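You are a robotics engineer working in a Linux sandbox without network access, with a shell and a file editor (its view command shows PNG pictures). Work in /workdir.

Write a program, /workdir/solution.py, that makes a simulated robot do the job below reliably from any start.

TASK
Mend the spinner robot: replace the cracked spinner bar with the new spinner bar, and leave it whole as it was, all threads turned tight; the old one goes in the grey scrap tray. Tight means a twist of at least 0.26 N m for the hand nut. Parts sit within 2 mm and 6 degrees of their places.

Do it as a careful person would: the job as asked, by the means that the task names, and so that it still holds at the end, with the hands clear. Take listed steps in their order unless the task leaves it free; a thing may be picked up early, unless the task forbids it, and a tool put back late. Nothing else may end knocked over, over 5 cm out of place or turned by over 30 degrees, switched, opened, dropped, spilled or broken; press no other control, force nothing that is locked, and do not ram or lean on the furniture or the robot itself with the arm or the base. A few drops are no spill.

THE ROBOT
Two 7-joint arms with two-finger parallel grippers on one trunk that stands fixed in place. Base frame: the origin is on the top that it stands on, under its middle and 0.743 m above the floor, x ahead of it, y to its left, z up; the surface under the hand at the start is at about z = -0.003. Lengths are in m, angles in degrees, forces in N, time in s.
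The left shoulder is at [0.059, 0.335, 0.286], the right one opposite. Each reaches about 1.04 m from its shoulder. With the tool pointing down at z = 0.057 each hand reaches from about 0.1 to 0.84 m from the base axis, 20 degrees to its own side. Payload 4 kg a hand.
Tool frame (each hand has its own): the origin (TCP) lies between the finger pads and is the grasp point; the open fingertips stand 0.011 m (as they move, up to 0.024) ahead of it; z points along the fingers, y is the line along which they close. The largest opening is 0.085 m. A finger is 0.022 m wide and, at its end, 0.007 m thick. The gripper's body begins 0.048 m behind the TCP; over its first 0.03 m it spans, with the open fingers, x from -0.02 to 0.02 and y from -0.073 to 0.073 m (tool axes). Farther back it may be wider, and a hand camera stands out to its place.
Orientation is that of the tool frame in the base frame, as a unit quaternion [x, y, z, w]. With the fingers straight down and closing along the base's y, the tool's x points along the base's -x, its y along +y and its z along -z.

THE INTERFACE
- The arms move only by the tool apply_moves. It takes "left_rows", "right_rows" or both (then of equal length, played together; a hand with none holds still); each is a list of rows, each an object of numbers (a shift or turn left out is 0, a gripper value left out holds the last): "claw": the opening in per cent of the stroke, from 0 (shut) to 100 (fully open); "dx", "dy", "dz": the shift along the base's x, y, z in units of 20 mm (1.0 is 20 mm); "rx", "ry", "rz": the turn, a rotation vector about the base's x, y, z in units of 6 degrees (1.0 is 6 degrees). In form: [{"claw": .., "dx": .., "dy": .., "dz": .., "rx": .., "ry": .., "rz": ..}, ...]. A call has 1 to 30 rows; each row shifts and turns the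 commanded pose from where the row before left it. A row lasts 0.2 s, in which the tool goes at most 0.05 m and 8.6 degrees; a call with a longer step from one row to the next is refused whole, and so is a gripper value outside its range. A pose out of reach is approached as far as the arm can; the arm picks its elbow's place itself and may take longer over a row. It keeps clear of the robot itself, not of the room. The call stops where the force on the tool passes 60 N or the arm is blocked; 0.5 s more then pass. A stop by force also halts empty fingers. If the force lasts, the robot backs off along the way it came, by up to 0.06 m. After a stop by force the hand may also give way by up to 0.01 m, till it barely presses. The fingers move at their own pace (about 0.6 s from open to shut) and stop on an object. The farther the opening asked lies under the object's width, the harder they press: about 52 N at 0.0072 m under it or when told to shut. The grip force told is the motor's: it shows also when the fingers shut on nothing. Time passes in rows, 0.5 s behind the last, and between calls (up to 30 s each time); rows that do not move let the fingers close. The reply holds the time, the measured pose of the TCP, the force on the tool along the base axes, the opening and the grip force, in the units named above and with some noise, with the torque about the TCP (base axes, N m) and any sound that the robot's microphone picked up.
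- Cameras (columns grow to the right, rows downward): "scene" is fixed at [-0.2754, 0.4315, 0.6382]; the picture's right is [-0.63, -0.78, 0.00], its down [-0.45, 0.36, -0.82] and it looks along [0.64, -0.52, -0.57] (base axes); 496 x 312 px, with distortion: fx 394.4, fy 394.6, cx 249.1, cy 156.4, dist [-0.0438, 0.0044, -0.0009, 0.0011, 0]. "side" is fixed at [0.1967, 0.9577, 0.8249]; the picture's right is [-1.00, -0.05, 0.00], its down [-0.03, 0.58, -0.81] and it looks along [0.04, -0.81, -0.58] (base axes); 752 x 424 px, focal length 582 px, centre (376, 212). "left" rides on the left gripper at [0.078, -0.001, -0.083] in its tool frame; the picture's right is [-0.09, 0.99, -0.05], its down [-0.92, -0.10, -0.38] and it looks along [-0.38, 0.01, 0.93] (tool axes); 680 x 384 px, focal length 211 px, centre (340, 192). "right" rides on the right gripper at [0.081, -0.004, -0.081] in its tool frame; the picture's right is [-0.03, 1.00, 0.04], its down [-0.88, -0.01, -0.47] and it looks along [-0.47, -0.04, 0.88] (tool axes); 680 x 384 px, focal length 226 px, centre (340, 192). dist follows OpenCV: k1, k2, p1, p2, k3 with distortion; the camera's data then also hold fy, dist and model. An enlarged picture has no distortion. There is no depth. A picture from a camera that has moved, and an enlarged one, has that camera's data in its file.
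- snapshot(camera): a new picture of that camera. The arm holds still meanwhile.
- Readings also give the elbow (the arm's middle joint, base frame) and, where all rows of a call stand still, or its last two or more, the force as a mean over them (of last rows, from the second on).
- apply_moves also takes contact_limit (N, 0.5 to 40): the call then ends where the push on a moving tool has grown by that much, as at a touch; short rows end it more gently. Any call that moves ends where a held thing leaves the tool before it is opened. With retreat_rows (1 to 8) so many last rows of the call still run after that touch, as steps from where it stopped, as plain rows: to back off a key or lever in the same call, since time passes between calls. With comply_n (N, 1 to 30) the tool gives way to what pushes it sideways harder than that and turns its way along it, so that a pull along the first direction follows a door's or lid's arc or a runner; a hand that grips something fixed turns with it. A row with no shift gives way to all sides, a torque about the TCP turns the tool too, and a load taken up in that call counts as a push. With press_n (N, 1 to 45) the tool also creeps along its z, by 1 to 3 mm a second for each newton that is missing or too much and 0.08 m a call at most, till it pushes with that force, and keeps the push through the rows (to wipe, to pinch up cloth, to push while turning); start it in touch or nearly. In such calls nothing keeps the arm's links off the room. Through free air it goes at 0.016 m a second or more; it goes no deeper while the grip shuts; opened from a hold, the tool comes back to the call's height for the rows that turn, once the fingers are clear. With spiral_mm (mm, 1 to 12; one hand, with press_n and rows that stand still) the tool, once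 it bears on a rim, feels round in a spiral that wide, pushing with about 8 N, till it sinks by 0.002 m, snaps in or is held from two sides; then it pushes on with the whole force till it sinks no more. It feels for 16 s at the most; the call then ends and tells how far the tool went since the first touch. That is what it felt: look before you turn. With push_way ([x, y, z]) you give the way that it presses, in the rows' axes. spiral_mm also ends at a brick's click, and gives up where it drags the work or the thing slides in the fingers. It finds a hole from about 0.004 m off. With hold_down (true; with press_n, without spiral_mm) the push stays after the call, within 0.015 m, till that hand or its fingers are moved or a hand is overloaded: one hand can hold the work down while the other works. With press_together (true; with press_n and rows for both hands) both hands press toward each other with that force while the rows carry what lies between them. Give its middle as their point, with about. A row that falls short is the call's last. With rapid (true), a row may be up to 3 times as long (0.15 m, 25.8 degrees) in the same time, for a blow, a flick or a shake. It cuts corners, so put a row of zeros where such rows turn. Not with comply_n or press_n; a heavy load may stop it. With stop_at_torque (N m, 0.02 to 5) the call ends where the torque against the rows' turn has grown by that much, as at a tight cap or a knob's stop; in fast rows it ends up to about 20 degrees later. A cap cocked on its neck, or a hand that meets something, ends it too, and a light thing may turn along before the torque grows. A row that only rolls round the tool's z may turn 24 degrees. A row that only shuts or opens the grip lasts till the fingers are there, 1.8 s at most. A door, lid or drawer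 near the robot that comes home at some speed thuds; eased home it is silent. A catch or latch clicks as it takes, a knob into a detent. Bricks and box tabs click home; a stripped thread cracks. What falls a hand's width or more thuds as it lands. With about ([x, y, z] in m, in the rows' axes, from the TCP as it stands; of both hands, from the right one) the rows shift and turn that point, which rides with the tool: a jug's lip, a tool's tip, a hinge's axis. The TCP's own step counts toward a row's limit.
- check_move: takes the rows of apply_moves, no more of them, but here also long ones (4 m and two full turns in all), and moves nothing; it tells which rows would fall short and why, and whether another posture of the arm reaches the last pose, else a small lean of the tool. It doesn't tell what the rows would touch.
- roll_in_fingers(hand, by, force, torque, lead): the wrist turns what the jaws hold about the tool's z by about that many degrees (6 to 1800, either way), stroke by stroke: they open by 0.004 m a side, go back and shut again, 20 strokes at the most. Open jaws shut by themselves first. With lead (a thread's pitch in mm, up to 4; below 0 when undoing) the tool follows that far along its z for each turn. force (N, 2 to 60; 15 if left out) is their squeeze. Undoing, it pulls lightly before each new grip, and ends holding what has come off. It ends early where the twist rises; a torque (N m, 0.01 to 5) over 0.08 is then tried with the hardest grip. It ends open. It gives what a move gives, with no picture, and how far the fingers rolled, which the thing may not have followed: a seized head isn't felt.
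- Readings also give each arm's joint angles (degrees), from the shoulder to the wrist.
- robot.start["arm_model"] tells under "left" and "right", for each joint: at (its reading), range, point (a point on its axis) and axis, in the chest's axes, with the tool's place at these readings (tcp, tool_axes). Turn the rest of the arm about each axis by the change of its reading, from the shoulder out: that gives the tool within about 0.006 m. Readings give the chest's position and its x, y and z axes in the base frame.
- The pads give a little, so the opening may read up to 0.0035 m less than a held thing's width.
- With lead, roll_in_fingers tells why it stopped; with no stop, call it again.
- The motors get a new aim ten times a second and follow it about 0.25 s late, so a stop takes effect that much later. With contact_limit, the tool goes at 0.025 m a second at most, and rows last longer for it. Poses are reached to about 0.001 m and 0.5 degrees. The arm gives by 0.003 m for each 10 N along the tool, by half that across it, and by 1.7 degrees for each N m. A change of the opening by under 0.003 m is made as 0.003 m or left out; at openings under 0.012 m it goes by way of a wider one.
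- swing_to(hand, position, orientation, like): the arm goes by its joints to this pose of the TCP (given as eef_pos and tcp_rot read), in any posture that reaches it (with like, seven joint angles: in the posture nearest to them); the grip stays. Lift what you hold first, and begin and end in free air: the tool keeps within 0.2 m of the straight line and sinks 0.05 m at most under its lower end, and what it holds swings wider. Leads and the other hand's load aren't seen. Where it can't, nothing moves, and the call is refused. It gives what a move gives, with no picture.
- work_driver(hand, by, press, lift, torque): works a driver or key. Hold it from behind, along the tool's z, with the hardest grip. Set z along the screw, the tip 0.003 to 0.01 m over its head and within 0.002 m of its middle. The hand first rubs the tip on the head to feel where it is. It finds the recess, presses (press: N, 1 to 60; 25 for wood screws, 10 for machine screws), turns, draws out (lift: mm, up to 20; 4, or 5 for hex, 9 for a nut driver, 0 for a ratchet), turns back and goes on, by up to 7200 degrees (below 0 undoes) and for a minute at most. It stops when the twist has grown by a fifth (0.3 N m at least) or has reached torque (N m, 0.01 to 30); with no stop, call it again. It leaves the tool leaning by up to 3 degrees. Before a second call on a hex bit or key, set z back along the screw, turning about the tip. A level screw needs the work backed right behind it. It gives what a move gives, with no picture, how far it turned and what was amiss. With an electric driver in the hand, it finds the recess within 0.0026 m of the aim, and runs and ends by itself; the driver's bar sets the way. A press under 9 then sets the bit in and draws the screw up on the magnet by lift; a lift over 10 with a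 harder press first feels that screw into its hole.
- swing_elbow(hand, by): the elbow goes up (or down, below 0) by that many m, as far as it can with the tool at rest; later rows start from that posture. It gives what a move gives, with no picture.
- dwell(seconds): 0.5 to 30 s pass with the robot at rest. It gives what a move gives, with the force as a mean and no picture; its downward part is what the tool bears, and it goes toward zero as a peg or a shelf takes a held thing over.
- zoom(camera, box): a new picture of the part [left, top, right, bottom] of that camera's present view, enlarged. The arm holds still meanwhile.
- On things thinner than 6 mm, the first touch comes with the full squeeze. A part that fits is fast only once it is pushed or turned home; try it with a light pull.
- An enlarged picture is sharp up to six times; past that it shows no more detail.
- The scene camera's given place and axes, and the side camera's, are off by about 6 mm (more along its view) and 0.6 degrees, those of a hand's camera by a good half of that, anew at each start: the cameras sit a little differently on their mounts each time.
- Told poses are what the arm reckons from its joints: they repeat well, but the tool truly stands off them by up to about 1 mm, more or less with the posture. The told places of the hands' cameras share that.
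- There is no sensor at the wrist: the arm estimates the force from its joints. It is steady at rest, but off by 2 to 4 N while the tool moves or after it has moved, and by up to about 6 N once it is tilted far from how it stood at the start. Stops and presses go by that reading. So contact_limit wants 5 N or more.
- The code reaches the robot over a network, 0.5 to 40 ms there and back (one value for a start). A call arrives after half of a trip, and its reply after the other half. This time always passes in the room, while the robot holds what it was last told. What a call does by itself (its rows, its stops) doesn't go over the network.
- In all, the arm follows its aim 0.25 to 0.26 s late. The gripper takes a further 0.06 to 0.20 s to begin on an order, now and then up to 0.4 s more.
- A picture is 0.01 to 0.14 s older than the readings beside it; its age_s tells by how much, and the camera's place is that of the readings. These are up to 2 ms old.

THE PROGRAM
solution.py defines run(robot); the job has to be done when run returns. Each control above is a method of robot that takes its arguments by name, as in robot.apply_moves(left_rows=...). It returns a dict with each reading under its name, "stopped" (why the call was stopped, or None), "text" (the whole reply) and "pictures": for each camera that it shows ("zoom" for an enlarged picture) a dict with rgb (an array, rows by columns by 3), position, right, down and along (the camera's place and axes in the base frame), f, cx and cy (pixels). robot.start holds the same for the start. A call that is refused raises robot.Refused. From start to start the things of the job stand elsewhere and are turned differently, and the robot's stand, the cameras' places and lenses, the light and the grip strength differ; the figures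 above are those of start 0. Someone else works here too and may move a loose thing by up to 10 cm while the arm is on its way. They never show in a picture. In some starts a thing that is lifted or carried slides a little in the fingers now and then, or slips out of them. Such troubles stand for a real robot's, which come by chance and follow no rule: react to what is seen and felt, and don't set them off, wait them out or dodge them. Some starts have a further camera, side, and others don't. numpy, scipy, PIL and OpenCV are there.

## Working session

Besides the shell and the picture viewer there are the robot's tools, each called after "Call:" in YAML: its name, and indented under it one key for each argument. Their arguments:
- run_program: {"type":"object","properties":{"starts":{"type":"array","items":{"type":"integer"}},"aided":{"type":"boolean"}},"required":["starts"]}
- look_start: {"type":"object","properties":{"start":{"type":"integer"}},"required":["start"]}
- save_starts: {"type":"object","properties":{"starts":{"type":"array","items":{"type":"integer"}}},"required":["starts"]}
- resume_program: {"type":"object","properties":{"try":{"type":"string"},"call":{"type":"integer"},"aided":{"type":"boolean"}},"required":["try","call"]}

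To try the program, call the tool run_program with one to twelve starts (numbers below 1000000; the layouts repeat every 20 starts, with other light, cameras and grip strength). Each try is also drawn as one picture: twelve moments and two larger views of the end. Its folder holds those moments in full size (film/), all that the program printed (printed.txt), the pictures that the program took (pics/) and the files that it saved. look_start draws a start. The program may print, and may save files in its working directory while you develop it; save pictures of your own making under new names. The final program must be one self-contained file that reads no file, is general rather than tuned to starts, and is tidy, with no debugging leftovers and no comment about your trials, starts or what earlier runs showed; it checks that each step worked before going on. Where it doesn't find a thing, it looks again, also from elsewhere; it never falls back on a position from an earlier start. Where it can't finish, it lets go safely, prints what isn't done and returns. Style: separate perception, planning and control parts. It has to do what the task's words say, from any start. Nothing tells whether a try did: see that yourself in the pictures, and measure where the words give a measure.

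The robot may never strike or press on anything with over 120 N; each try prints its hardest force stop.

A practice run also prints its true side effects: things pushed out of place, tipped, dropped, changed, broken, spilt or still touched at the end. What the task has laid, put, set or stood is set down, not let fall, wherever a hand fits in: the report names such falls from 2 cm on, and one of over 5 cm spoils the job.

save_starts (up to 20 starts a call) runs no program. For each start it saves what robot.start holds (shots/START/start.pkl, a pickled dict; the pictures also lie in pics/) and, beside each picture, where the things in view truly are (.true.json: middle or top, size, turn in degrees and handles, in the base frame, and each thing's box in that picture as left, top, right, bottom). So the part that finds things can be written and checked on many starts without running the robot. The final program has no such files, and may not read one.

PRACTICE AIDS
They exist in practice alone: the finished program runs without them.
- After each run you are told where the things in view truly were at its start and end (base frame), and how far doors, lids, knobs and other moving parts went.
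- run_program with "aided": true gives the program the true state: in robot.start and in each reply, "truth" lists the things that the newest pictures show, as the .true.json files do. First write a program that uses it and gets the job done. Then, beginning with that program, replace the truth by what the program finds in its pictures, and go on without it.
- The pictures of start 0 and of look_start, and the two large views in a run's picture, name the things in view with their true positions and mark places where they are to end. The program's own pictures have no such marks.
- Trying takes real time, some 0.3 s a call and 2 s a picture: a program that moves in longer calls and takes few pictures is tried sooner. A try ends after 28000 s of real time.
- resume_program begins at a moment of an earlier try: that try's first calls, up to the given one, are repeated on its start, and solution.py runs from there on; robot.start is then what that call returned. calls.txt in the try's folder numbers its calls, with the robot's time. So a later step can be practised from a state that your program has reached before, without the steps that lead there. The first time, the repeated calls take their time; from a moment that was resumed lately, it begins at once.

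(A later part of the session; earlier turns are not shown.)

```bash
cd /workdir; cat > dev/stats.py <<'EOF'
import re,sys,glob,collections,numpy as np
np.set_printoptions(precision=2,suppress=True,linewidth=200)
S=collections.defaultdict(list)
for pre in sys.argv[1:]:
  for f in sorted(glob.glob(f'/workdir/runs/{pre}_*/log.txt')):
    prev=None
    for l in open(f):
        m=re.match(r'\[(\d+) t\d+\] fit (\w+)<(\w+)\S* (.*?) \[.*sup (\S+)',l)
        if m:
            k=('sup',m[1]+('/'+m[3] if m[1]=='measure' else ''),m[4])
            if prev==(m[1],k): pass
            k=('sup',m[2]+('/'+m[3] if m[2]=='measure' else ''),m[4])
            if prev==(m[1],k): S[k][-1]=max(S[k][-1],float(m[5]))
            else: S[k].append(float(m[5]))
            prev=(m[1],k)
        m=re.match(r'\[\d+ t\d+\] (put|seated) (.*?) \[([^\]]*)\]',l)
        if m:
            v=np.array(m[3].split(),float); S[(m[1],'xy',m[2])].append(np.hypot(*v[:2])); S[(m[1],'z',m[2])].append(v[2])
        m=re.match(r'\[\d+ t\d+\] held (.*?) \[([^\]]*)\].*-> \[([^\]]*)\] y(\S+) l\[([^\]]*)\]',l)
        if m:
            S[('held','shift',m[1])].append(np.linalg.norm(np.array(m[2].split(),float)-np.array(m[3].split(),float))); S[('held','tilt',m[1])].append(np.hypot(*np.array(m[5].split(),float)))
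for k in sorted(S): print(*k,len(S[k]),np.percentile(S[k],[0,10,50,90,100]))
EOF
python3 dev/stats.py 018 021; grep -h 'set_gap ' runs/021_start0/log.txt | grep -oE 'gap \S+ J' | sort | uniq -c
```

```text
held shift cap 19 [0.3  0.44 0.68 1.53 1.78]
held shift collar 12 [0.37 0.54 0.81 1.03 1.4 ]
held shift cracked bar 12 [0.17 0.32 0.54 0.93 2.91]
held shift new bar 6 [0.49 0.61 0.96 1.33 1.39]
held shift nut 12 [0.41 0.47 0.94 1.4  1.93]
held tilt cap 19 [ 0.1   0.28  0.5   1.02 18.1 ]
held tilt collar 12 [0.1  0.2  0.47 0.99 1.14]
held tilt cracked bar 12 [0.22 0.23 0.34 0.59 1.12]
held tilt new bar 6 [0.1  0.2  0.88 5.8  6.2 ]
held tilt nut 12 [0.22 0.3  0.88 1.9  7.31]
put xy cap 5 [0.4  0.4  0.51 0.58 0.61]
put xy collar 6 [0.22 0.27 0.63 0.85 0.92]
put xy new bar 6 [0.1  0.1  0.52 0.71 0.73]
put xy nut 6 [0.36 0.38 0.47 1.06 1.2 ]
put z cap 5 [-0.2   0.04  0.6   1.48  1.6 ]
put z collar 6 [-1.3  -0.75  0.3   1.25  1.4 ]
put z new bar 6 [-0.1  -0.05  0.6   1.15  1.2 ]
put z nut 6 [ 7.1   7.35  8.45  9.55 10.  ]
seated xy cap 5 [0.14 0.25 0.51 0.81 0.98]
seated xy collar 6 [0.   0.22 0.45 0.61 0.71]
seated xy new bar 6 [0.2  0.35 0.51 0.74 0.78]
seated xy nut 5 [0.51 0.71 1.2  1.47 1.52]
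seated z cap 5 [-1.1 -0.9 -0.5  0.   0.2]
seated z collar 6 [-0.4  -0.2   0.15  0.75  0.8 ]
seated z new bar 6 [-0.1   0.05  0.6   0.9   1.  ]
seated z nut 5 [-0.3  -0.1   0.8   1.02  1.1 ]
sup measure/check_seated cap 10 [0.91 0.93 0.97 1.   1.  ]
sup measure/check_seated collar 12 [0.82 0.82 0.88 0.91 0.92]
sup measure/check_seated new bar 12 [0.78 0.82 0.86 0.9  0.9 ]
sup measure/check_seated nut 16 [0.61 0.9  0.92 0.97 0.99]
sup measure/locate cap 12 [0.48 0.86 0.98 1.   1.  ]
sup measure/locate collar 12 [0.98 1.   1.   1.   1.  ]
sup measure/locate new bar 14 [0.73 0.79 0.83 0.87 0.91]
sup measure/locate nut 14 [0.92 0.96 0.99 1.   1.  ]
sup measure_held cap 19 [0.83 0.85 0.88 0.93 0.97]
sup measure_held collar 12 [0.81 0.85 0.88 0.91 0.93]
sup measure_held cracked bar 12 [0.76 0.76 0.82 0.9  0.9 ]
sup measure_held new bar 6 [0.79 0.81 0.85 0.88 0.9 ]
sup measure_held nut 12 [0.79 0.79 0.84 0.86 0.87]
sup sight_nut nut 69 [0.51 0.77 0.85 0.89 0.98]
     44 gap 0.0316 J
     44 gap 0.032 J
      8 gap 0.0324 J
      1 gap 0.0332 J
     34 gap 0.0364 J
      1 gap 0.0848 J
     19 gap 0.0853 J
```

```bash
cd /workdir && wc -l src/* && cat dev/build.sh && cat src/60_job*
```

```text
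  105 src/10_geometry.py
  126 src/20_models.py
  230 src/30_perception.py
   48 src/35_perception2.py
  111 src/40_planning.py
  137 src/50_control.py
  554 src/60_job.py
 1311 total
#!/bin/bash
# usage: build.sh [extra files appended]
cd /workdir; cat src/[0-9]*.py "$@" > solution.py; cat src/[0-9]*.py > dev/sol.py; python3 -m pyflakes solution.py 2>/dev/null; python3 -c "import ast;ast.parse(open('solution.py').read())"


# ======================================================================================
# The job
# ======================================================================================

# How far a part may be off its guessed pose, as in Pose.nudged.
LYING = np.array([4.0, 4.0, 6.0, 3.0, 6.0, 6.0])
HELD = np.array([4.0, 1.0, 2.0, 0.7, 5.0, 3.0])
ON_SHAFT = np.array([1.0, 1.0, 4.0, 1.0, 1.0, 6.0])
ON_THREAD = np.array([0.01, 0.01, 4.0, 0.01, 0.01, 6.0])
LEAST_SUPPORT = 0.45

FIRM_PRESS, LIGHT_PRESS = 42.0, 10.0    # keep the light chassis from lifting or turning
TIGHT_TWIST = 0.5                       # N m; the reading is coarse, so well over the 0.26 asked for
GRASP_LEANS = (0, -6, 6, -12, 12, -18, 18)
ATTEMPTS = 4


class Repair:
    def __init__(self, robot):
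        readings = dict(robot.start)
        self.left, self.right = Arm(robot, "left", readings), Arm(robot, "right", readings)
        self.arm = self.left
        self.chassis, self.scale = None, 1.0
        self.parts, self.tray, self.free_points = (), None, None
        self.on_shaft = set()
        self.held, self.in_hand = None, None

    # ---- What is known ----------------------------------------------------------------

    @property
    def board(self):
        """The point of the board under the shaft."""
        return self.chassis @ (-UP * DECK_HEIGHT * self.scale)

    @property
    def safe_z(self):
        return self.chassis.z + 0.125

    @property
    def other_arm(self):
        return self.right if self.arm is self.left else self.left

    def seat_of(self, part):
        return self.chassis @ Pose(UP * part.seat)

    def obstacles(self, but):
        body = np.concatenate([rectangle(-68, 68, 62, 5, 8) - (0, 8, 0), np.outer(np.arange(0, 60, 8), UP)])
        things = [thing for thing in (*self.parts, self.tray) if thing is not but]
        return np.concatenate([self.chassis @ (body * MM), *(thing.pose @ thing.edges[::3, 0] for thing in things)])

    def easiest(self, part, hands):
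        obstacles = self.obstacles(but=part)
        return min(hands, key=lambda hand: awkwardness(self.arm.reach, hand, part.width + FINGER_PLAY, obstacles))

    # ---- Getting about ----------------------------------------------------------------

    def go(self, goal, gap=None):
        """Take the working hand to a pose, with the other hand out of its way."""
        other = self.other_arm
        aside = goal.position[1] + other.reach.side * 0.3
        if other.reach.side * (aside - other.hand.position[1]) > 0.03:
            other.travel(Pose((0.36, aside, 0.32)), self.safe_z)
        self.arm.travel(goal, self.safe_z, gap)

    def overviews(self, centre, radius=None):
        """Pictures of the bench from above a point, then from round about."""
        for shift in ((0, 0), (0, -0.12), (0, 0.12), (-0.08, 0)):
            self.go(Pose((min(centre[0], 0.37) + shift[0], centre[1] + shift[1], 0.32)), None if self.held else STROKE)
            yield self.arm.look(centre, radius)

    # ---- Finding things ---------------------------------------------------------------

    def calibrate_camera(self, guess):
        """Measure the chassis and the working arm's camera together; tells whether that worked."""
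        pictures = []
        for view in calibration_views(self.arm.reach, guess.position):
            self.go(view, STROKE) if not pictures else self.arm.move(view)
            pictures.append(self.arm.look(guess.position, 0.088))
        matches = [match for picture in pictures if (match := match_screws(picture, guess, 1.0, 0.16))]
        guess, _, numbers = max(matches, key=lambda match: len(match[2]), default=(None, None, ()))
        if len(numbers) < 5:
            return False
        sightings = [(picture.told_camera, *match[1:]) for picture in pictures
                     if (match := match_screws(picture, guess, 1.0, 0.16)) and len(match[2]) >= 3
                     and abs(wrap(match[0].yaw - guess.yaw)) < 5]
        error, chassis, scale, misfit = calibrate(sightings, guess)
        if len(sightings) < 5 or misfit > 0.8:
            return False
        self.arm.camera_error = error
        self.place_chassis(chassis)
        if not self.parts:
            self.scale = scale
        return True

    def place_chassis(self, pose):
        for part in self.on_shaft:
            part.pose = pose @ self.chassis.inverse @ part.pose
        self.chassis = pose

    def sight_chassis(self, radius=0.088):
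        """Renew the chassis' pose from where the hand is; tells whether it was seen.

        The farther it seems to have moved, the more of its screws have to bear that out.
        """
        match = match_screws(self.arm.look(self.chassis.position, radius), self.chassis, self.scale, 0.02)
        if match is None:
            return False
        pose, _, numbers = match
        moved = self.chassis.inverse @ pose
        doubt = length(moved.position) / (8 * MM) + abs(moved.yaw) / 15
        if len(numbers) < min(4, 2 + int(doubt)):
            return False
        self.place_chassis(pose)
        return True

    def search_chassis(self):
        for turn in (0, 70, -70):
            heading = self.arm.reach.easy_heading(self.chassis.position) + turn
            self.go(viewpoint(self.chassis.position, heading, 0.2, (0.06, 0)))
            if self.sight_chassis(0.16):
                return
        raise Failure("the spinner robot is lost from sight")

    def go_over_chassis(self, goal):
        """Go to a hand pose over the chassis and look at it, following it if it has moved."""
        goal = self.chassis.inverse @ goal
        for _ in range(4):
            expected = self.chassis
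            self.go(self.chassis @ goal)
            if not self.sight_chassis():
                self.search_chassis()
            elif length(self.chassis.position - expected.position) < 5 * MM:
                return
        raise Failure("the spinner robot does not stay in sight")

    def locate_tray(self, viewed_from):
        for picture in self.overviews(viewed_from):
            if tray := find_tray(picture, self.board):
                self.tray = tray
                return picture
        raise Failure("the scrap tray is not to be found")

    def measure(self, part, grasp, freedom, reach):
        """Renew a part's pose from two views on the way down to a grasp; tells whether it is there."""
        self.go(grasp.shifted(-0.06 * along(grasp.yaw)).at_height(self.safe_z), STROKE)
        pictures = [self.arm.look(part.pose @ (UP * part.height), part.radius + reach)]
        guesses = search(pictures[0], part, part.pose, reach, 30)
        if not guesses:
            return False
        guess, support = fit(pictures, part, guesses[0], freedom)
        if support < LEAST_SUPPORT:
            return False
        self.arm.move(grasp.shifted(guess.position - part.pose.position).at_height(self.safe_z))
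        self.arm.move(self.arm.hand.at_height(min(grasp.z + 0.06, self.safe_z - 0.02)))
        pictures.append(self.arm.look(guess @ (UP * part.height), part.radius + 0.012))
        pose, support = fit(pictures, part, guess, freedom)
        if support >= LEAST_SUPPORT:
            part.pose = pose
        return support >= LEAST_SUPPORT

    def whereabouts(self, part):
        """Where a loose part may be: where it was left, then what looks like it round about."""
        centre = Pose(part.pose.position).at_height(self.board[2])
        if part.pose.z < self.chassis.z:
            yield part.pose
        for picture in self.overviews(centre.position, 0.18):
            yield from search(picture, part, centre, 0.18, 90, 2)

    def locate(self, part):
        """Find a loose part and leave the arm that suits it just over it."""
        for guess in self.whereabouts(part):
            part.pose = guess
            if self.measure(part, self.choose_arm(part), LYING, 0.02):
                return
        raise Failure(f"the {part.name} is not to be found")

    def check_held(self):
        part = self.held
        if self.arm.gap < part.width - 6 * MM:
            self.held, part.pose = None, self.arm.hand @ self.in_hand
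            raise Failure(f"the {part.name} slipped from the fingers")

    def measure_held(self):
        self.check_held()
        part, hand = self.held, self.arm.hand
        picture = self.arm.look(hand @ self.in_hand @ (UP * part.height / 2), 1.15 * part.radius + 0.01)
        fits = [fit([picture], part, guess, HELD) for guess in search(picture, part, hand @ self.in_hand, 0.012, 6, 2)]
        pose, support = max(fits, key=lambda result: result[1], default=(None, 0.0))
        if support < LEAST_SUPPORT:
            raise Failure(f"the {part.name} is not to be made out between the fingers")
        self.in_hand = hand.inverse @ pose

    def check_seated(self, part):
        part.pose = self.seat_of(part)
        if not (self.measure(part, self.nearest_grasp(part), ON_SHAFT, 0.006) and self.sight_chassis()):
            raise Failure(f"the {part.name} is not to be seen on the shaft")
        off = self.seat_of(part).inverse @ part.pose
        if length(off.position) > 1.6 * MM or off.tilt > 4:
            raise Failure(f"the {part.name} is not in its seat")

    # ---- Handling parts ---------------------------------------------------------------

    def choose_arm(self, part):
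        """Take the arm that suits a loose part, and give its grasp."""
        obstacles = self.obstacles(but=part)
        self.arm, grasp = min(
            product((self.left, self.right), grasps(part, GRASP_LEANS)),
            key=lambda pair: awkwardness(pair[0].reach, pair[1], part.width + FINGER_PLAY, obstacles)
            + 1.5 * (pair[0] is self.right))
        if self.arm.camera_error is NO_CAMERA_ERROR and not self.calibrate_camera(self.chassis):
            raise Failure(f"the {self.arm.name} camera does not make out the spinner robot")
        return grasp

    def nearest_grasp(self, part, leans=(0,)):
        return min(grasps(part, leans), key=lambda grasp: length(rotation_vector(grasp.axes @ self.arm.hand.axes.T)))

    def reach_round(self, part, grasp):
        """Lower the open fingers round a part from above it."""
        self.arm.move(grasp @ Pose(UP * (part.height + 6 * MM)), 0.02, part.width + FINGER_PLAY)
        if self.arm.feel_to(grasp @ Pose(UP * 4 * MM), 4 * MM):
            raise Failure(f"the fingers meet something over the {part.name}")
        self.arm.move(grasp)

    def grip(self, part):
        self.arm.set_gap(0)
        if abs(self.arm.gap - part.width) > 3.5 * MM:
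            raise Failure(f"the fingers did not close on the {part.name}")
        self.held = part
        self.in_hand = min(equivalents(part, self.arm.hand.inverse @ part.pose), key=lambda pose: abs(pose.yaw))

    def release(self, play=FINGER_PLAY):
        part, self.held = self.held, None
        self.arm.play(self.arm.press_rows(0) + [claw_row(part.width + play)])
        part.pose = self.arm.hand @ self.in_hand
        self.arm.move(self.arm.hand @ Pose(UP * 0.04), 0.015)

    def grip_on_shaft(self, part):
        self.go_over_chassis(self.easiest(part, grasps(part)).at_height(self.chassis.z + 0.11))
        self.reach_round(part, self.nearest_grasp(part))
        self.grip(part)

    def draw_off_shaft(self):
        """Lift the held part clear of the shaft, and make sure that the chassis stays behind."""
        start = self.arm.hand
        for z in (start.z + 0.01, self.chassis.z + SHAFT_TOP * self.scale + GRIP_HEIGHT + 0.02):
            self.arm.move(start.at_height(z), 5 * MM)
            if not self.sight_chassis():
                self.arm.feel_to(start)
                raise Failure(f"the chassis comes along with the {self.held.name}")
        self.measure_held()
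        self.on_shaft.discard(self.held)

    def fetch(self, part):
        """Get a part into the hand, from the shaft or from wherever it lies."""
        if part in self.on_shaft:
            self.grip_on_shaft(part)
            self.draw_off_shaft()
        elif part is not self.held:
            self.locate(part)
            self.reach_round(part, self.nearest_grasp(part, GRASP_LEANS))
            self.grip(part)
            self.arm.move(self.arm.hand.shifted(UP * 0.02), 0.01)

    def hand_for(self, pose):
        """The easiest hand pose that brings the held part to a pose."""
        return self.easiest(self.held, [each @ self.in_hand.inverse for each in equivalents(self.held, pose)])

    def set_down(self, hand, play=FINGER_PLAY):
        self.go(hand.shifted(UP * 0.03))
        touched = self.arm.feel_to(hand.shifted(-UP * 0.012))
        self.check_held()
        if not touched or self.arm.hand.z > hand.z + 0.012:
            raise Failure(f"the {self.held.name} does not come to rest where it should")
        self.release(play)

    def park(self):
        """Stand the held part on a bare spot of the board."""
        while len(self.free_points):
            spot = parking_spot(self.arm.reach, self.free_points, self.board, self.obstacles(but=self.held))
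            hand = self.hand_for(Pose(spot))
            self.go(hand.at_height(self.safe_z))
            if is_bare(self.arm.look(spot, 0.05), spot):
                return self.set_down(hand)
            self.free_points = self.free_points[length(self.free_points - spot) > 0.04]
        raise Failure("there is no room on the board")

    def put_on_shaft(self, rest_height):
        """Thread the held part over the shaft till it lies no higher over the deck than `rest_height`."""
        part, tip = self.held, SHAFT_TOP * self.scale
        for _ in range(ATTEMPTS):
            seat = self.chassis.inverse @ self.hand_for(self.seat_of(part)) @ self.in_hand
            self.go_over_chassis(self.chassis @ seat.at_height(tip + 0.02) @ self.in_hand.inverse)
            self.measure_held()
            for height in (tip + 0.01, tip + 0.003):
                self.arm.move(self.chassis @ seat.at_height(height) @ self.in_hand.inverse, 5 * MM)
            self.arm.feel_to(self.chassis @ seat.shifted(-UP * 0.008) @ self.in_hand.inverse)
            self.check_held()
            if (self.arm.hand @ self.in_hand).z < self.chassis.z + rest_height:
                self.on_shaft.add(part)
                return self.release()
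        raise Failure(f"the {part.name} does not go over the shaft")

    # ---- The cap ----------------------------------------------------------------------

    def pull_cap(self):
        """Pull the cap off while the other hand holds the chassis down by its bar."""
        holder, cap = self.other_arm, self.cap
        rest = holder.hand
        spot = self.chassis @ (0.034 * np.sign(self.chassis.axes[1, 0]) * holder.reach.side, 0, self.collar.seat)
        hold = holder_pose(holder.reach, spot)
        grasp = min(grasps(cap), key=lambda hand: along(hand.yaw) @ along(hold.yaw)
                    + 9 * (abs(self.arm.reach.twist(hand)) > 100))
        self.go(grasp.shifted((0, -0.15 * holder.reach.side, 0)).at_height(self.safe_z + 0.03), STROKE)
        ready = hold.shifted(0.04 * along(hold.yaw) + 0.13 * UP)
        hold = self.chassis.inverse @ hold
        holder.swing(ready)
        try:
            self.sight_chassis()
            holder.move(self.chassis @ hold.shifted(UP * 0.015), gap=0)
            if not holder.feel_to(self.chassis @ hold.shifted(-UP * 0.01)):
                raise Failure("the holding hand misses the bar")
            holder.press(FIRM_PRESS)
            self.arm.move(self.nearest_grasp(cap).at_height(self.chassis.z + 0.11))
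            if not self.sight_chassis():
                raise Failure("the spinner robot is lost from sight")
            self.reach_round(cap, self.nearest_grasp(cap))
            self.grip(cap)
            self.arm.move(self.arm.hand.shifted(UP * 0.028), 4 * MM)
        finally:
            holder.press(0)
            holder.move(holder.hand.shifted(0.012 * UP + 0.005 * along(holder.hand.yaw)))
            holder.move(holder.hand.shifted(0.08 * along(holder.hand.yaw) + 0.03 * UP))
            holder.move(holder.hand.shifted(0.12 * UP), gap=STROKE)
            holder.swing(rest)
        self.draw_off_shaft()

    def push_cap_home(self):
        """Press on the cap with the shut fingertips till it snaps in."""
        arm, cap = self.arm, self.cap
        cap.pose = self.seat_of(cap)
        self.go_over_chassis(self.easiest(cap, grasps(cap)).at_height(self.chassis.z + 0.11))
        touch = self.nearest_grasp(cap).at_height(cap.pose.z + cap.height - FINGERTIP_EDGE[2])
        arm.set_gap(0)
        arm.move(touch.shifted(UP * 0.007))
        if not arm.feel_to(touch.shifted(-UP * 0.007), 1.5 * MM):
            raise Failure("the cap is not on the shaft")
        for force in np.arange(12, 70, 7):
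            arm.press(force)
            if "snap" in arm.heard:
                arm.press(0)
                return arm.move(touch.shifted(UP * 0.02))
            if arm.reading("contact_force")[2] > 50:
                break
        raise Failure("the cap does not snap in")

    # ---- The nut ----------------------------------------------------------------------

    def sight_nut(self, sense):
        """Look at the nut, and reach round the flats where a stroke begins; gives its pose on the chassis."""
        def first_grasp():
            return min(grasps(self.nut), key=lambda hand: abs(reach.twist(hand) + 90 * sense - 5 * reach.side))

        reach, nut = self.arm.reach, self.nut
        self.go_over_chassis(first_grasp().at_height(self.chassis.z + 0.1))
        guess = Pose.level(self.chassis.position, nut.pose.yaw).at_height(nut.pose.z)
        picture = self.arm.look(guess @ (UP * nut.height), 0.03)
        for found in search(picture, nut, guess, 0.008, 30):
            top, eye = found @ (UP * nut.height), picture.camera.pose.position
            rise = (top - guess.position)[:2] @ (top - eye)[:2] / length((top - eye)[:2]) ** 2 * (eye[2] - top[2])
            pose, support = fit([picture], nut, Pose(guess.position + UP * rise, found.axes), ON_THREAD)
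            if support >= LEAST_SUPPORT:
                nut.pose = pose
                self.reach_round(nut, first_grasp())
                return self.chassis.inverse @ pose
        raise Failure("the nut is not to be seen on the shaft")

    def stroke(self, angle, force):
        """Turn the nut by an angle (above 0 undoes it), bearing down on it, and turn the open hand back."""
        self.grip(self.nut)
        self.arm.play(self.arm.press_rows(force) + turn_rows(angle, THREAD_PITCH))
        self.turn_back(angle)

    def turn_back(self, angle):
        arm, nut, self.held = self.arm, self.nut, None
        nut.pose = nut.pose @ Pose.level(UP * THREAD_PITCH * angle / 360, angle)
        arm.play(arm.press_rows(0) + [claw_row(nut.width + 1.4 * FINGER_PLAY)] + turn_rows(-angle))
        if abs(sag := nut.pose.z + GRIP_HEIGHT - arm.hand.z) > 1 * MM:
            arm.play(rows_for(UP * sag))

    def undo_nut(self):
        first = self.sight_nut(+1)
        self.stroke(20, FIRM_PRESS)
        if abs(wrap(self.sight_nut(+1).yaw - first.yaw, 60)) < 8:
            raise Failure("the nut does not come loose")
        for strokes in (4, 4, 4, 3, 2, 2, 2, 2, 2, 2):
            before = self.nut.pose.z
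            for _ in range(strokes):
                self.stroke(180, LIGHT_PRESS)
            self.sight_nut(+1)
            if self.nut.pose.z - before < 0.45 * strokes * THREAD_PITCH / 2:
                return
        raise Failure("the nut does not come off its thread")

    def run_nut_down(self):
        """Turn the nut down to within about a turn of its seat."""
        for _ in range(8):
            strokes = min(4, int((self.sight_nut(-1).z - self.nut.seat - 0.9 * MM) / (THREAD_PITCH / 2)))
            if strokes <= 0:
                return
            for _ in range(strokes):
                self.stroke(-180, LIGHT_PRESS)
        raise Failure("the nut does not run down its thread")

    def tighten_nut(self):
        arm, twists = self.arm, []
        for _ in range(5):
            self.grip(self.nut)
            arm.press(FIRM_PRESS)
            twists.append(arm.reading("ft_torque")[2])
            for _ in range(18):
                arm.play(turn_rows(-10, THREAD_PITCH))
                twists.append(arm.reading("ft_torque")[2])
                if twists[-1] - np.median(twists) > TIGHT_TWIST:
                    return self.release()
            self.turn_back(-180)
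        raise Failure("the nut does not tighten")

    # ---- The steps; each can be taken up again after a failure --------------------------

    def survey(self):
        """find the spinner robot, the scrap tray and the new bar"""
        middle = (self.left.hand.position + self.right.hand.position) / 2
        self.right.swing(Pose((0.38, middle[1] - 0.33, 0.34)))
        self.left.swing(Pose((0.37, middle[1], 0.34)))
        self.chassis = Pose(middle).at_height(DECK_HEIGHT)
        for picture in self.overviews(middle):
            spot = spot_chassis(picture, self.chassis.z)
            if spot is not None and self.calibrate_camera(Pose(spot)):
                break
        else:
            raise Failure("the spinner robot is not to be found")
        self.parts = self.cap, self.nut, self.collar, self.old_bar, self.new_bar = spinner_parts(self.scale)
        self.on_shaft = set(self.parts) - {self.new_bar}
        for part in self.on_shaft:
            part.pose = self.seat_of(part)
        picture = self.locate_tray(self.board)
        self.free_points = bare_wood(picture, self.board)
        self.new_bar.pose = (*search(picture, self.new_bar, Pose(self.board), 0.4, 90), Pose(self.board))[0]

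    def remove_cap(self):
        """pull off the cap"""
        if self.cap in self.on_shaft:
            self.pull_cap()
        self.fetch(self.cap)
        self.park()

    def remove_nut(self):
        """undo the hand nut"""
        if self.nut in self.on_shaft:
            self.undo_nut()
        self.fetch(self.nut)
        self.park()

    def remove_collar(self):
        """lift off the collar"""
        self.fetch(self.collar)
        self.park()

    def scrap_old_bar(self):
        """put the cracked bar in the scrap tray"""
        bar = self.old_bar
        self.fetch(bar)
        beside_tray = self.tray.pose.position + (0, 0.2, 0)
        self.locate_tray(beside_tray)
        self.measure_held()
        self.set_down(self.hand_for(self.tray.pose.shifted(UP * TRAY_FLOOR)), 10 * MM)
        for pose in search(self.locate_tray(beside_tray), bar, bar.pose, 0.12, 90):
            bar.pose = pose
        if length((bar.pose.position - self.tray.pose.position)[:2]) > 0.03:
            raise Failure("the cracked bar is not in the tray")

    def fit_new_bar(self):
        """fit the new bar"""
        self.fetch(self.new_bar)
        self.put_on_shaft(self.new_bar.seat + 2.5 * MM)
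        self.check_seated(self.new_bar)

    def fit_collar(self):
        """put the collar back"""
        self.fetch(self.collar)
        self.put_on_shaft(self.collar.seat + 2.5 * MM)
        self.check_seated(self.collar)

    def fit_nut(self):
        """turn the hand nut on tight"""
        if self.nut not in self.on_shaft:
            self.fetch(self.nut)
            self.put_on_shaft(SHAFT_TOP * self.scale - 7 * MM)
        self.run_nut_down()
        self.tighten_nut()
        self.check_seated(self.nut)

    def fit_cap(self):
        """push the cap home"""
        self.fetch(self.cap)
        self.put_on_shaft(SHAFT_TOP * self.scale - 2.5 * MM)
        self.push_cap_home()
        self.check_seated(self.cap)

    # ---- When something goes wrong ----------------------------------------------------

    def recover(self):
        """Let go of anything but a loose part, and lift the hand clear."""
        arm = self.arm
        arm.play(arm.press_rows(0) + rows_for(count=4))
        if self.held in self.on_shaft:
            self.held = None
        if self.held:
            with suppress(Failure):
                self.check_held()
        if not self.held:
            arm.set_gap(arm.gap + FINGER_PLAY)
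        arm.play(arm.rows_to(arm.hand.at_height(max(arm.hand.z, self.safe_z)), 0.01))

    def attempt(self, step):
        for _ in range(ATTEMPTS):
            try:
                step()
                return True
            except Failure as trouble:
                print(f"Trying to {step.__doc__}: {trouble}.")
                self.recover()
        return False

    def retire(self):
        """Set down what is still held and lift the hands clear."""
        if self.held:
            with suppress(Failure):
                self.park()
        for arm in (self.left, self.right):
            with suppress(Failure):
                arm.move(arm.hand.at_height(max(arm.hand.z, 0.26)))


def run(robot):
    job = Repair(robot)
    steps = [job.survey, job.remove_cap, job.remove_nut, job.remove_collar, job.scrap_old_bar,
             job.fit_new_bar, job.fit_collar, job.fit_nut, job.fit_cap]
    while steps and job.attempt(steps[0]):
        steps.pop(0)
    job.retire()
    print("Not done: " + "; ".join(step.__doc__ for step in steps) + "." if steps else "The spinner robot is mended.")
```

```bash
cd /workdir && cat src/50_control* src/40_planning*
```

```text
# ======================================================================================
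# Control
# ======================================================================================

STROKE = 85 * MM
GIVE_PER_NEWTON = 0.4 * MM      # of the arm and the pads together, along the fingers
TOUCH = 6.0
MOST_ROWS = 30


def rows_for(shift=(0, 0, 0), turn=(0, 0, 0), count=1):
    values = np.r_[np.divide(shift, 0.02), np.divide(turn, 6.0)] / count
    return [dict(zip(("dx", "dy", "dz", "rx", "ry", "rz"), map(float, values))) for _ in range(count)]


def turn_rows(angle, pitch=0.0):
    """Rows that turn the hand along a thread, slowly enough that the swinging elbow leaves it on the axis."""
    return rows_for(UP * pitch * angle / 360, UP * angle, int(np.ceil(abs(angle) / 12)))


def claw_row(gap):
    return {"claw": float(np.clip(100 * gap / STROKE, 0, 100))}


class Arm:
    """One arm with its gripper and its camera."""

    def __init__(self, robot, name, readings):
        self.robot, self.name, self.readings = robot, name, readings
        chest = Pose(readings["chest position"], np.transpose(readings["chest axes"]))
        self.reach = Reach(chest @ readings["arm_model"][name]["point"][1])
        picture = Picture(readings["pictures"][name], NO_CAMERA_ERROR)
        self.frame_size = np.array(picture.rgb.shape[1::-1], float)
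        self.mount = Camera(self.hand.inverse @ picture.camera.pose, picture.camera.focal, picture.camera.centre)
        self.camera_error = NO_CAMERA_ERROR
        self.heard = ""
        self.pressed = 0.0      # how far the arm's aim lies under where the hand bears

    @property
    def hand(self):
        axes = Rotation.from_quat(self.reading("tcp_rot")).as_matrix()
        return Pose(self.reading("eef_pos"), axes @ TOOL_TO_HAND)

    @property
    def gap(self):
        return self.reading("finger_gap")

    def reading(self, name):
        return self.readings[f"{self.name}_{name}"]

    def call(self, control, **arguments):
        try:
            reply = getattr(self.robot, control)(**arguments)
        except self.robot.Refused as refusal:
            raise Failure(f"{control} was refused: {refusal}") from refusal
        self.readings.update(reply)
        self.heard = reply.get("heard") or ""
        return reply

    def play(self, rows, **options):
        """Run rows; gives why they were stopped, or None."""
        for first in range(0, len(rows), MOST_ROWS):
            reply = self.call("apply_moves", **{f"{self.name}_rows": rows[first:first + MOST_ROWS]}, **options)
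            if reply["stopped"]:
                self.pressed = 0.0
                return reply["stopped"]
        return None

    def look(self, target, radius):
        """An enlarged picture of a radius round a target; with no radius, all that the camera sees."""
        if radius is None:
            return Picture(self.call("snapshot", camera=self.name)["pictures"][self.name], self.camera_error)
        camera, target = self.mount.corrected(self.camera_error), self.hand.inverse @ target
        share = 2 * radius * camera.focal / max((camera.pose.inverse @ target)[2], MM) / self.frame_size[1]
        half = np.clip(share, 1 / 6, 1) * self.frame_size / 2
        middle = np.clip(camera.project(target), half, self.frame_size - half)
        reply = self.call("zoom", camera=self.name, box=[float(side) for side in (*middle - half, *middle + half)])
        return Picture(reply["pictures"]["zoom"], self.camera_error)

    def rows_to(self, goal, step):
        """Rows along the straight line to a pose, turning the way that does not wind up the wrist."""
        start = self.hand
        first, last = (self.reach.easy_heading(pose.position) + self.reach.twist(pose) for pose in (start, goal))
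        if abs(wrap(last - first)) < 45:
            last = first + wrap(last - first)
        shift = goal.position - start.position
        count = int(max(length(shift) / step, np.hypot(last - first, length(goal.lean - start.lean)) / 7.5)) + 1
        axes = [rotation(lean) @ rotation(UP * heading) for lean, heading
                in zip(np.linspace(start.lean, goal.lean, count + 1), np.linspace(first, last, count + 1))]
        return [rows_for(shift / count, rotation_vector(after @ before.T))[0] for before, after in zip(axes, axes[1:])]

    def move(self, goal, step=0.035, gap=None):
        """Go through free air and come to rest."""
        rows = self.rows_to(goal, step) + rows_for()
        if gap is not None:
            rows[0].update(claw_row(gap))
        stopped = self.play(rows)
        if stopped:
            raise Failure(f"the {self.name} arm was stopped: {stopped}")

    def travel(self, goal, safe_z, gap=None):
        """Go to a pose, crossing over no lower than a safe height."""
        if length((goal.position - self.hand.position)[:2]) > 0.01 or abs(wrap(goal.yaw - self.hand.yaw)) > 10:
            if self.hand.z < safe_z - 5 * MM:
                self.move(self.hand.at_height(safe_z))
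            if goal.z < safe_z:
                self.move(goal.at_height(safe_z), gap=gap)
        self.move(goal, gap=gap)

    def swing(self, goal):
        orientation = Rotation.from_matrix(goal.axes @ TOOL_TO_HAND).as_quat()
        reply = self.call("swing_to", hand=self.name, position=goal.position.tolist(),
                          orientation=orientation.tolist(), like=[float(q) for q in self.reach.posture(goal)])
        if reply["stopped"]:
            raise Failure(f"the {self.name} arm was stopped: {reply['stopped']}")

    def feel_to(self, goal, step=2.5 * MM):
        """Go slowly toward a pose; tells whether something is in the way. A touch counts when it is felt twice."""
        touched_at = None
        while self.play(self.rows_to(goal, step), contact_limit=TOUCH):
            if touched_at is not None and length(self.hand.position - touched_at) < 1 * MM:
                return True
            touched_at, step = self.hand.position, min(step, 1.5 * MM)
        return False

    def set_gap(self, gap):
        self.play([claw_row(gap)])

    def press_rows(self, force):
        """Rows that change the hand's downward push to this force."""
        change, self.pressed = force * GIVE_PER_NEWTON - self.pressed, force * GIVE_PER_NEWTON
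        return rows_for(-UP * change, count=int(abs(change) / (5 * MM)) + 1) if change else []

    def press(self, force):
        self.play(self.press_rows(force))


# ======================================================================================
# Planning
# ======================================================================================

# A hand's pose is its tool frame turned upright: x toward its camera, z from the fingers to the wrist.
TOOL_TO_HAND = np.diag([1.0, -1.0, -1.0])
WRIST = 0.31 * UP
WRIST_REACH = (0.295, 0.715)
FINGERTIP_EDGE = np.array([0.011, 0.0, -0.024])
GRIP_HEIGHT = 25 * MM           # of the TCP over the underside of the part that it grips
FINGER_PLAY = 16 * MM           # by which the open fingers are wider than the part
HOLDER_LEAN = 56.0


class Reach:
    """Which hand poses suit an arm."""

    def __init__(self, shoulder):
        self.shoulder = shoulder
        self.side = float(np.sign(shoulder[1]))

    def easy_heading(self, position):
        return bearing(position - self.shoulder) - 45 * self.side

    def twist(self, hand):
        return wrap(hand.yaw - self.easy_heading(hand.position))

    def margin(self, hand):
        distance = length(hand @ WRIST - self.shoulder)
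        return min(distance - WRIST_REACH[0], WRIST_REACH[1] - distance)

    def posture(self, hand):
        """Rough joint angles for a hand pose, with the elbow up over the line to the wrist."""
        toward = bearing(hand @ WRIST - self.shoulder)
        forearm = Rotation.from_euler("ZY", (toward, 120), degrees=True)
        tool = Rotation.from_matrix(hand.axes @ np.diag([-1.0, 1.0, -1.0]))
        roll, bend, spin = (forearm.inv() * tool).as_euler("ZYZ", degrees=True)
        return [-self.side * toward, 28.0, 0.0, 92.0, self.side * roll, bend, self.side * spin]


def hand_boxes(gap):
    """The fingertips, fingers, knuckles, body and camera of a hand, as (low, high) corners."""
    tip, finger, knuckle = gap / 2 + 0.009, gap / 2 + 0.02, gap / 4 + 0.052
    return np.array([((-0.011, -tip, -0.024), (0.011, tip, -0.01)),
                     ((-0.015, -finger, -0.01), (0.015, finger, 0.015)),
                     ((-0.02, -knuckle, 0.015), (0.02, knuckle, 0.08)),
                     ((-0.05, -0.045, 0.06), (0.05, 0.045, 0.3)),
                     ((0.05, -0.025, 0.065), (0.11, 0.025, 0.13))])


def clearance(hand, gap, obstacles):
    """The least distance between a hand and some points."""
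    points, boxes = (hand.inverse @ obstacles)[:, None], hand_boxes(gap)
    return float(length(np.maximum(0, np.maximum(boxes[:, 0] - points, points - boxes[:, 1]))).min())


def awkwardness(reach, hand, gap, obstacles):
    """How badly a hand pose suits an arm among obstacles; from 10 on it is not to be used."""
    out_of_reach = reach.margin(hand) < 0 or abs(reach.twist(hand)) > 115
    crowding = max(0.0, 1 - clearance(hand, gap, obstacles) / 0.03)
    return 100 * out_of_reach + 10 * crowding ** 3 + (reach.twist(hand) / 100) ** 2 + hand.tilt / 5


def equivalents(part, pose):
    """The poses that cannot be told from this one."""
    return [pose @ Pose.level((0, 0, 0), turn) for turn in np.arange(0, 360, part.symmetry or 30)]


def grasps(part, leans=(0,)):
    """Hand poses that grip a part across its width, leaning about the line along which they close."""
    return [pose @ Pose(UP * (GRIP_HEIGHT + FINGERTIP_EDGE[2] + FINGERTIP_EDGE[0] * np.radians(abs(lean))),
                        rotation((0, lean, 0))) @ Pose(-UP * FINGERTIP_EDGE[2])
            for pose in equivalents(part, part.pose) for lean in leans]


def parking_spot(reach, free_points, shaft, obstacles):
    """A bare spot near the shaft that the arm reaches, with room all round for its fingers."""
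    def cost(point):
        room = length((obstacles - point)[:, :2]).min()
        margin = reach.margin(Pose(point + UP * GRIP_HEIGHT))
        return length((point - shaft)[:2]) + 5 * max(0, 0.06 - room) + 50 * max(0, 0.015 - margin)

    return min(free_points, key=cost)


def holder_pose(reach, spot):
    """The shut hand lying low, camera beneath it, with its fingertips on a spot of the bar."""
    poses = []
    for heading in reach.side * np.arange(90, 30, -5):
        axes = rotation(UP * heading) @ rotation((0, HOLDER_LEAN, 0))
        poses.append(Pose(spot - axes @ FINGERTIP_EDGE, axes))
    return max(poses, key=lambda pose: min(reach.margin(pose), 0.04))


def viewpoint(target, heading, distance, offset=(0.0, 0.0), lean=(0, 0, 0)):
    """The hand pose that has the target at a distance ahead of the fingers, offset in the hand's x and y."""
    axes = rotation(lean) @ rotation(UP * heading)
    return Pose(target - axes @ (*offset, -distance), axes)


def calibration_views(reach, deck):
    """Views of the deck that differ in heading, lean, distance and place in the picture."""
    easy, outward = reach.easy_heading(deck), along(bearing(deck - reach.shoulder))
    views = [viewpoint(deck, easy + reach.side * turn, distance, offset, outward * lean * reach.side)
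             for turn, lean, distance, offset in ((85, 0, 0.11, (0.01, 0)), (60, 0, 0.16, (0.03, 0.08)),
                                                  (30, -20, 0.12, (0.03, 0)), (0, 0, 0.125, (0.08, 0)),
                                                  (-30, 20, 0.12, (0.03, 0)), (-60, 0, 0.16, (0.03, -0.08)),
                                                  (-95, 0, 0.11, (0.01, 0)))]
    return [view for view in views if reach.margin(view) > 0]
```

```bash
cd /workdir && cat src/10_geometry* src/20_models*
```

```text
"""Replace the cracked bar of a spinner robot.

The shaft carries, from the top down, a push-fit cap, a hand nut, a collar and the bar.
They come off in that order, the old bar goes into the scrap tray, and the new bar and
the three small parts go on in the reverse order.

Lengths are in metres, angles in degrees and forces in newtons, in the base frame.
"""
from contextlib import suppress
from dataclasses import dataclass
from functools import cached_property
from itertools import combinations, permutations, product

import cv2
import numpy as np
from scipy import ndimage
from scipy.optimize import least_squares
from scipy.spatial.transform import Rotation

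MM = 0.001
UP = np.array([0.0, 0.0, 1.0])


class Failure(Exception):
    """A step cannot be completed."""


# ======================================================================================
# Geometry
# ======================================================================================

def wrap(angle, period=360.0):
    return (angle + period / 2) % period - period / 2


def along(heading):
    """Level unit vector(s) toward a heading."""
    radians = np.radians(heading)
    return np.stack([np.cos(radians), np.sin(radians), np.zeros_like(radians)], axis=-1)


def bearing(vector):
    return float(np.degrees(np.arctan2(vector[1], vector[0])))


def length(vectors):
    return np.linalg.norm(vectors, axis=-1)


def rotation(vector):
    return Rotation.from_rotvec(vector, degrees=True).as_matrix()


def rotation_vector(matrix):
    return Rotation.from_matrix(matrix).as_rotvec(degrees=True)


class Pose:
    """A frame. `pose @ other` chains frames, and `pose @ points` maps points out of it."""

    def __init__(self, position=(0, 0, 0), axes=np.eye(3)):
        self.position = np.array(position, float)
        self.axes = np.array(axes, float)

    @classmethod
    def level(cls, position, yaw=0.0):
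        return cls(position, rotation(UP * yaw))

    def __matmul__(self, other):
        if isinstance(other, Pose):
            return Pose(self @ other.position, self.axes @ other.axes)
        return np.asarray(other) @ self.axes.T + self.position

    @property
    def inverse(self):
        return Pose(-self.position @ self.axes, self.axes.T)

    @property
    def z(self):
        return float(self.position[2])

    @property
    def tilt(self):
        return float(np.degrees(np.arccos(np.clip(self.axes[2, 2], -1, 1))))

    @property
    def lean(self):
        """The level rotation vector that tips the vertical onto this frame's z."""
        hinge = np.cross(UP, self.axes[:, 2])
        return hinge / max(length(hinge), 1e-12) * self.tilt

    @property
    def yaw(self):
        return bearing(rotation(-self.lean) @ self.axes[:, 0])

    def shifted(self, shift):
        return Pose(self.position + shift, self.axes)

    def at_height(self, z):
        return self.shifted(UP * (z - self.z))

    def nudged(self, change):
        """Moved in its own axes by three shifts (mm) and three turns."""
        return self @ Pose(np.asarray(change[:3]) * MM, rotation(change[3:6]))


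# ======================================================================================
# Models: the nominal build of the spinner robot, scaled to the size that is measured
# ======================================================================================

# The chassis frame lies on the deck under the shaft: x along the bar, y toward the wheels.
DECK_SCREWS = MM * np.array([(side * x, y, 0) for x, y in ((46.2, 33.75), (46.2, -28.95), (28.9, -57.85))
                             for side in (1, -1)])
DECK_HEIGHT = 40.2 * MM
SHAFT_TOP = 58.5 * MM
THREAD_PITCH = 1.25 * MM
TRAY_HEIGHT = 26.5 * MM
TRAY_FLOOR = 4.0 * MM


@dataclass(frozen=True)
class Colour:
    """A range of hue, saturation and brightness (1 is the picture's bright level)."""
    hue: float = 0.0
    spread: float = 180.0
    saturation: tuple = (0.0, 1.0)
    brightness: tuple = (0.0, np.inf)

    def mask(self, rgb):
        hue, saturation, brightness = cv2.split(cv2.cvtColor(rgb, cv2.COLOR_RGB2HSV))
        return ((abs(wrap(hue - self.hue)) <= self.spread)
                & (saturation >= self.saturation[0]) & (saturation <= self.saturation[1])
                & (brightness > self.brightness[0]) & (brightness <= self.brightness[1]))


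TEAL = Colour(176, 36, (0.2, 1.0))
PURPLE = Colour(278, 36, (0.23, 1.0))
RED = Colour(0, 21, (0.45, 1.0))
YELLOW = Colour(46, 20, (0.42, 1.0))
GREY = Colour(saturation=(0.0, 0.28), brightness=(0.3, np.inf))
BLACK = Colour(brightness=(0.0, 0.5))


def circle(radius, z, count=48):
    return along(np.arange(count) * 360 / count) * np.reshape(radius, (-1, 1)) + UP * z


def star(z, count=96):
    return circle(16.8 + 1.23 * np.cos(6 * np.arange(count) * 2 * np.pi / count), z, count)


def rectangle(x_from, x_to, half_width, z, spacing=2.5):
    corners = np.array([(x_from, -half_width, z), (x_to, -half_width, z),
                        (x_to, half_width, z), (x_from, half_width, z)])
    return np.concatenate([np.linspace(a, b, round(length(b - a) / spacing), endpoint=False)
                           for a, b in zip(corners, np.roll(corners, -1, axis=0))])


def edges_of(outline, outer_slope, inner_slope):
    """Edge samples round an outline given in mm: point, tangent and the two faces' normals.

    A slope is the elevation of a face's normal: 0 for a side, 90 for a top, -90 for an underside.
    """
    steps = np.roll(outline, -1, axis=0) - outline
    tangents = steps / length(steps)[:, None]
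    outward = np.cross(tangents, UP)
    normals = [outward * np.cos(slope) + UP * np.sin(slope)
               for slope in np.radians([outer_slope, inner_slope])]
    return np.stack([(outline + steps / 2) * MM, tangents, *normals], axis=1)


def foot(outline):
    return edges_of(outline, 0, -90)


def rim(outline):
    return edges_of(outline, 0, 90)


def marking(outline):
    return edges_of(outline, 90, 90)


@dataclass(eq=False)
class Part:
    """A thing to be found by its edges. Its frame lies in the middle of its underside."""
    name: str
    edges: np.ndarray
    colour: Colour
    coloured: np.ndarray        # points on its top that show the colour
    symmetry: float             # the least turn that leaves it the same; 0 if it is round
    height: float
    width: float = 0.0          # between the fingers, along its y
    seat: float = 0.0           # its height over the deck when it is fitted
    pose: Pose = None           # where it was last known to be

    @property
    def radius(self):
        return float(length(self.edges[:, 0, :2]).max())


def spinner_parts(scale):
    """The cap, the nut, the collar, the cracked bar and the new bar."""
    def part(name, edges, colour, coloured, symmetry, *measures):
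        edges = np.concatenate(edges)
        edges[:, 0] *= scale
        return Part(name, edges, colour, coloured * MM * scale, symmetry,
                    *(measure * MM * scale for measure in measures))

    cap = [foot(circle(8.7, 0)), edges_of(circle(8.7, 13.5), 0, 45), edges_of(circle(4.85, 17.4), 45, 90)]
    nut = [foot(star(4.2)), rim(star(14.25)), marking(circle(5.8, 14.3)), marking(circle(4.13, 14.3))]
    collar = [foot(circle(14.5, 0)), rim(circle(14.5, 11.6)), marking(circle(4.35, 11.6))]
    blade = np.concatenate([foot(rectangle(-55, 55, 15.4, 0)), rim(rectangle(-55, 55, 15.4, 11.6))])
    bar = [blade[abs(blade[:, 0, 0]) < 52 * MM], marking(circle(4.65, 11.6, 24))]
    for side in (1, -1):
        bar += [marking(circle(2.9, 11.6, 16) + (side * 11.6, 0, 0)),
                rim(rectangle(*sorted((side * 55.2, side * 71.2)), 15.2, 14.5))]
    paint = rectangle(-48, 48, 7, 11.6, 7.0)
    return (part("cap", cap, RED, circle(4, 17.4, 12), 0, 17.4, 17.4, 50.2),
            part("nut", nut, BLACK, circle(11, 14.5, 12), 60, 14.5, 32.0, 33.6),
            part("collar", collar, GREY, circle(10, 11.6, 12), 0, 11.6, 28.0, 22.0),
            part("cracked bar", bar, PURPLE, paint, 180, 11.6, 31.0, 10.4),
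            part("new bar", bar, YELLOW, paint, 180, 11.6, 31.0, 10.4))


def scrap_tray(pose, long, wide):
    half_length, half_width, top = long / 2 / MM, wide / 2 / MM, TRAY_HEIGHT / MM
    return Part("scrap tray", rim(rectangle(-half_length, half_length, half_width, top)),
                Colour(saturation=(0.0, 0.3)), rectangle(-half_length + 9, half_length - 9, half_width - 9, top, 15),
                180, TRAY_HEIGHT, pose=pose)
```

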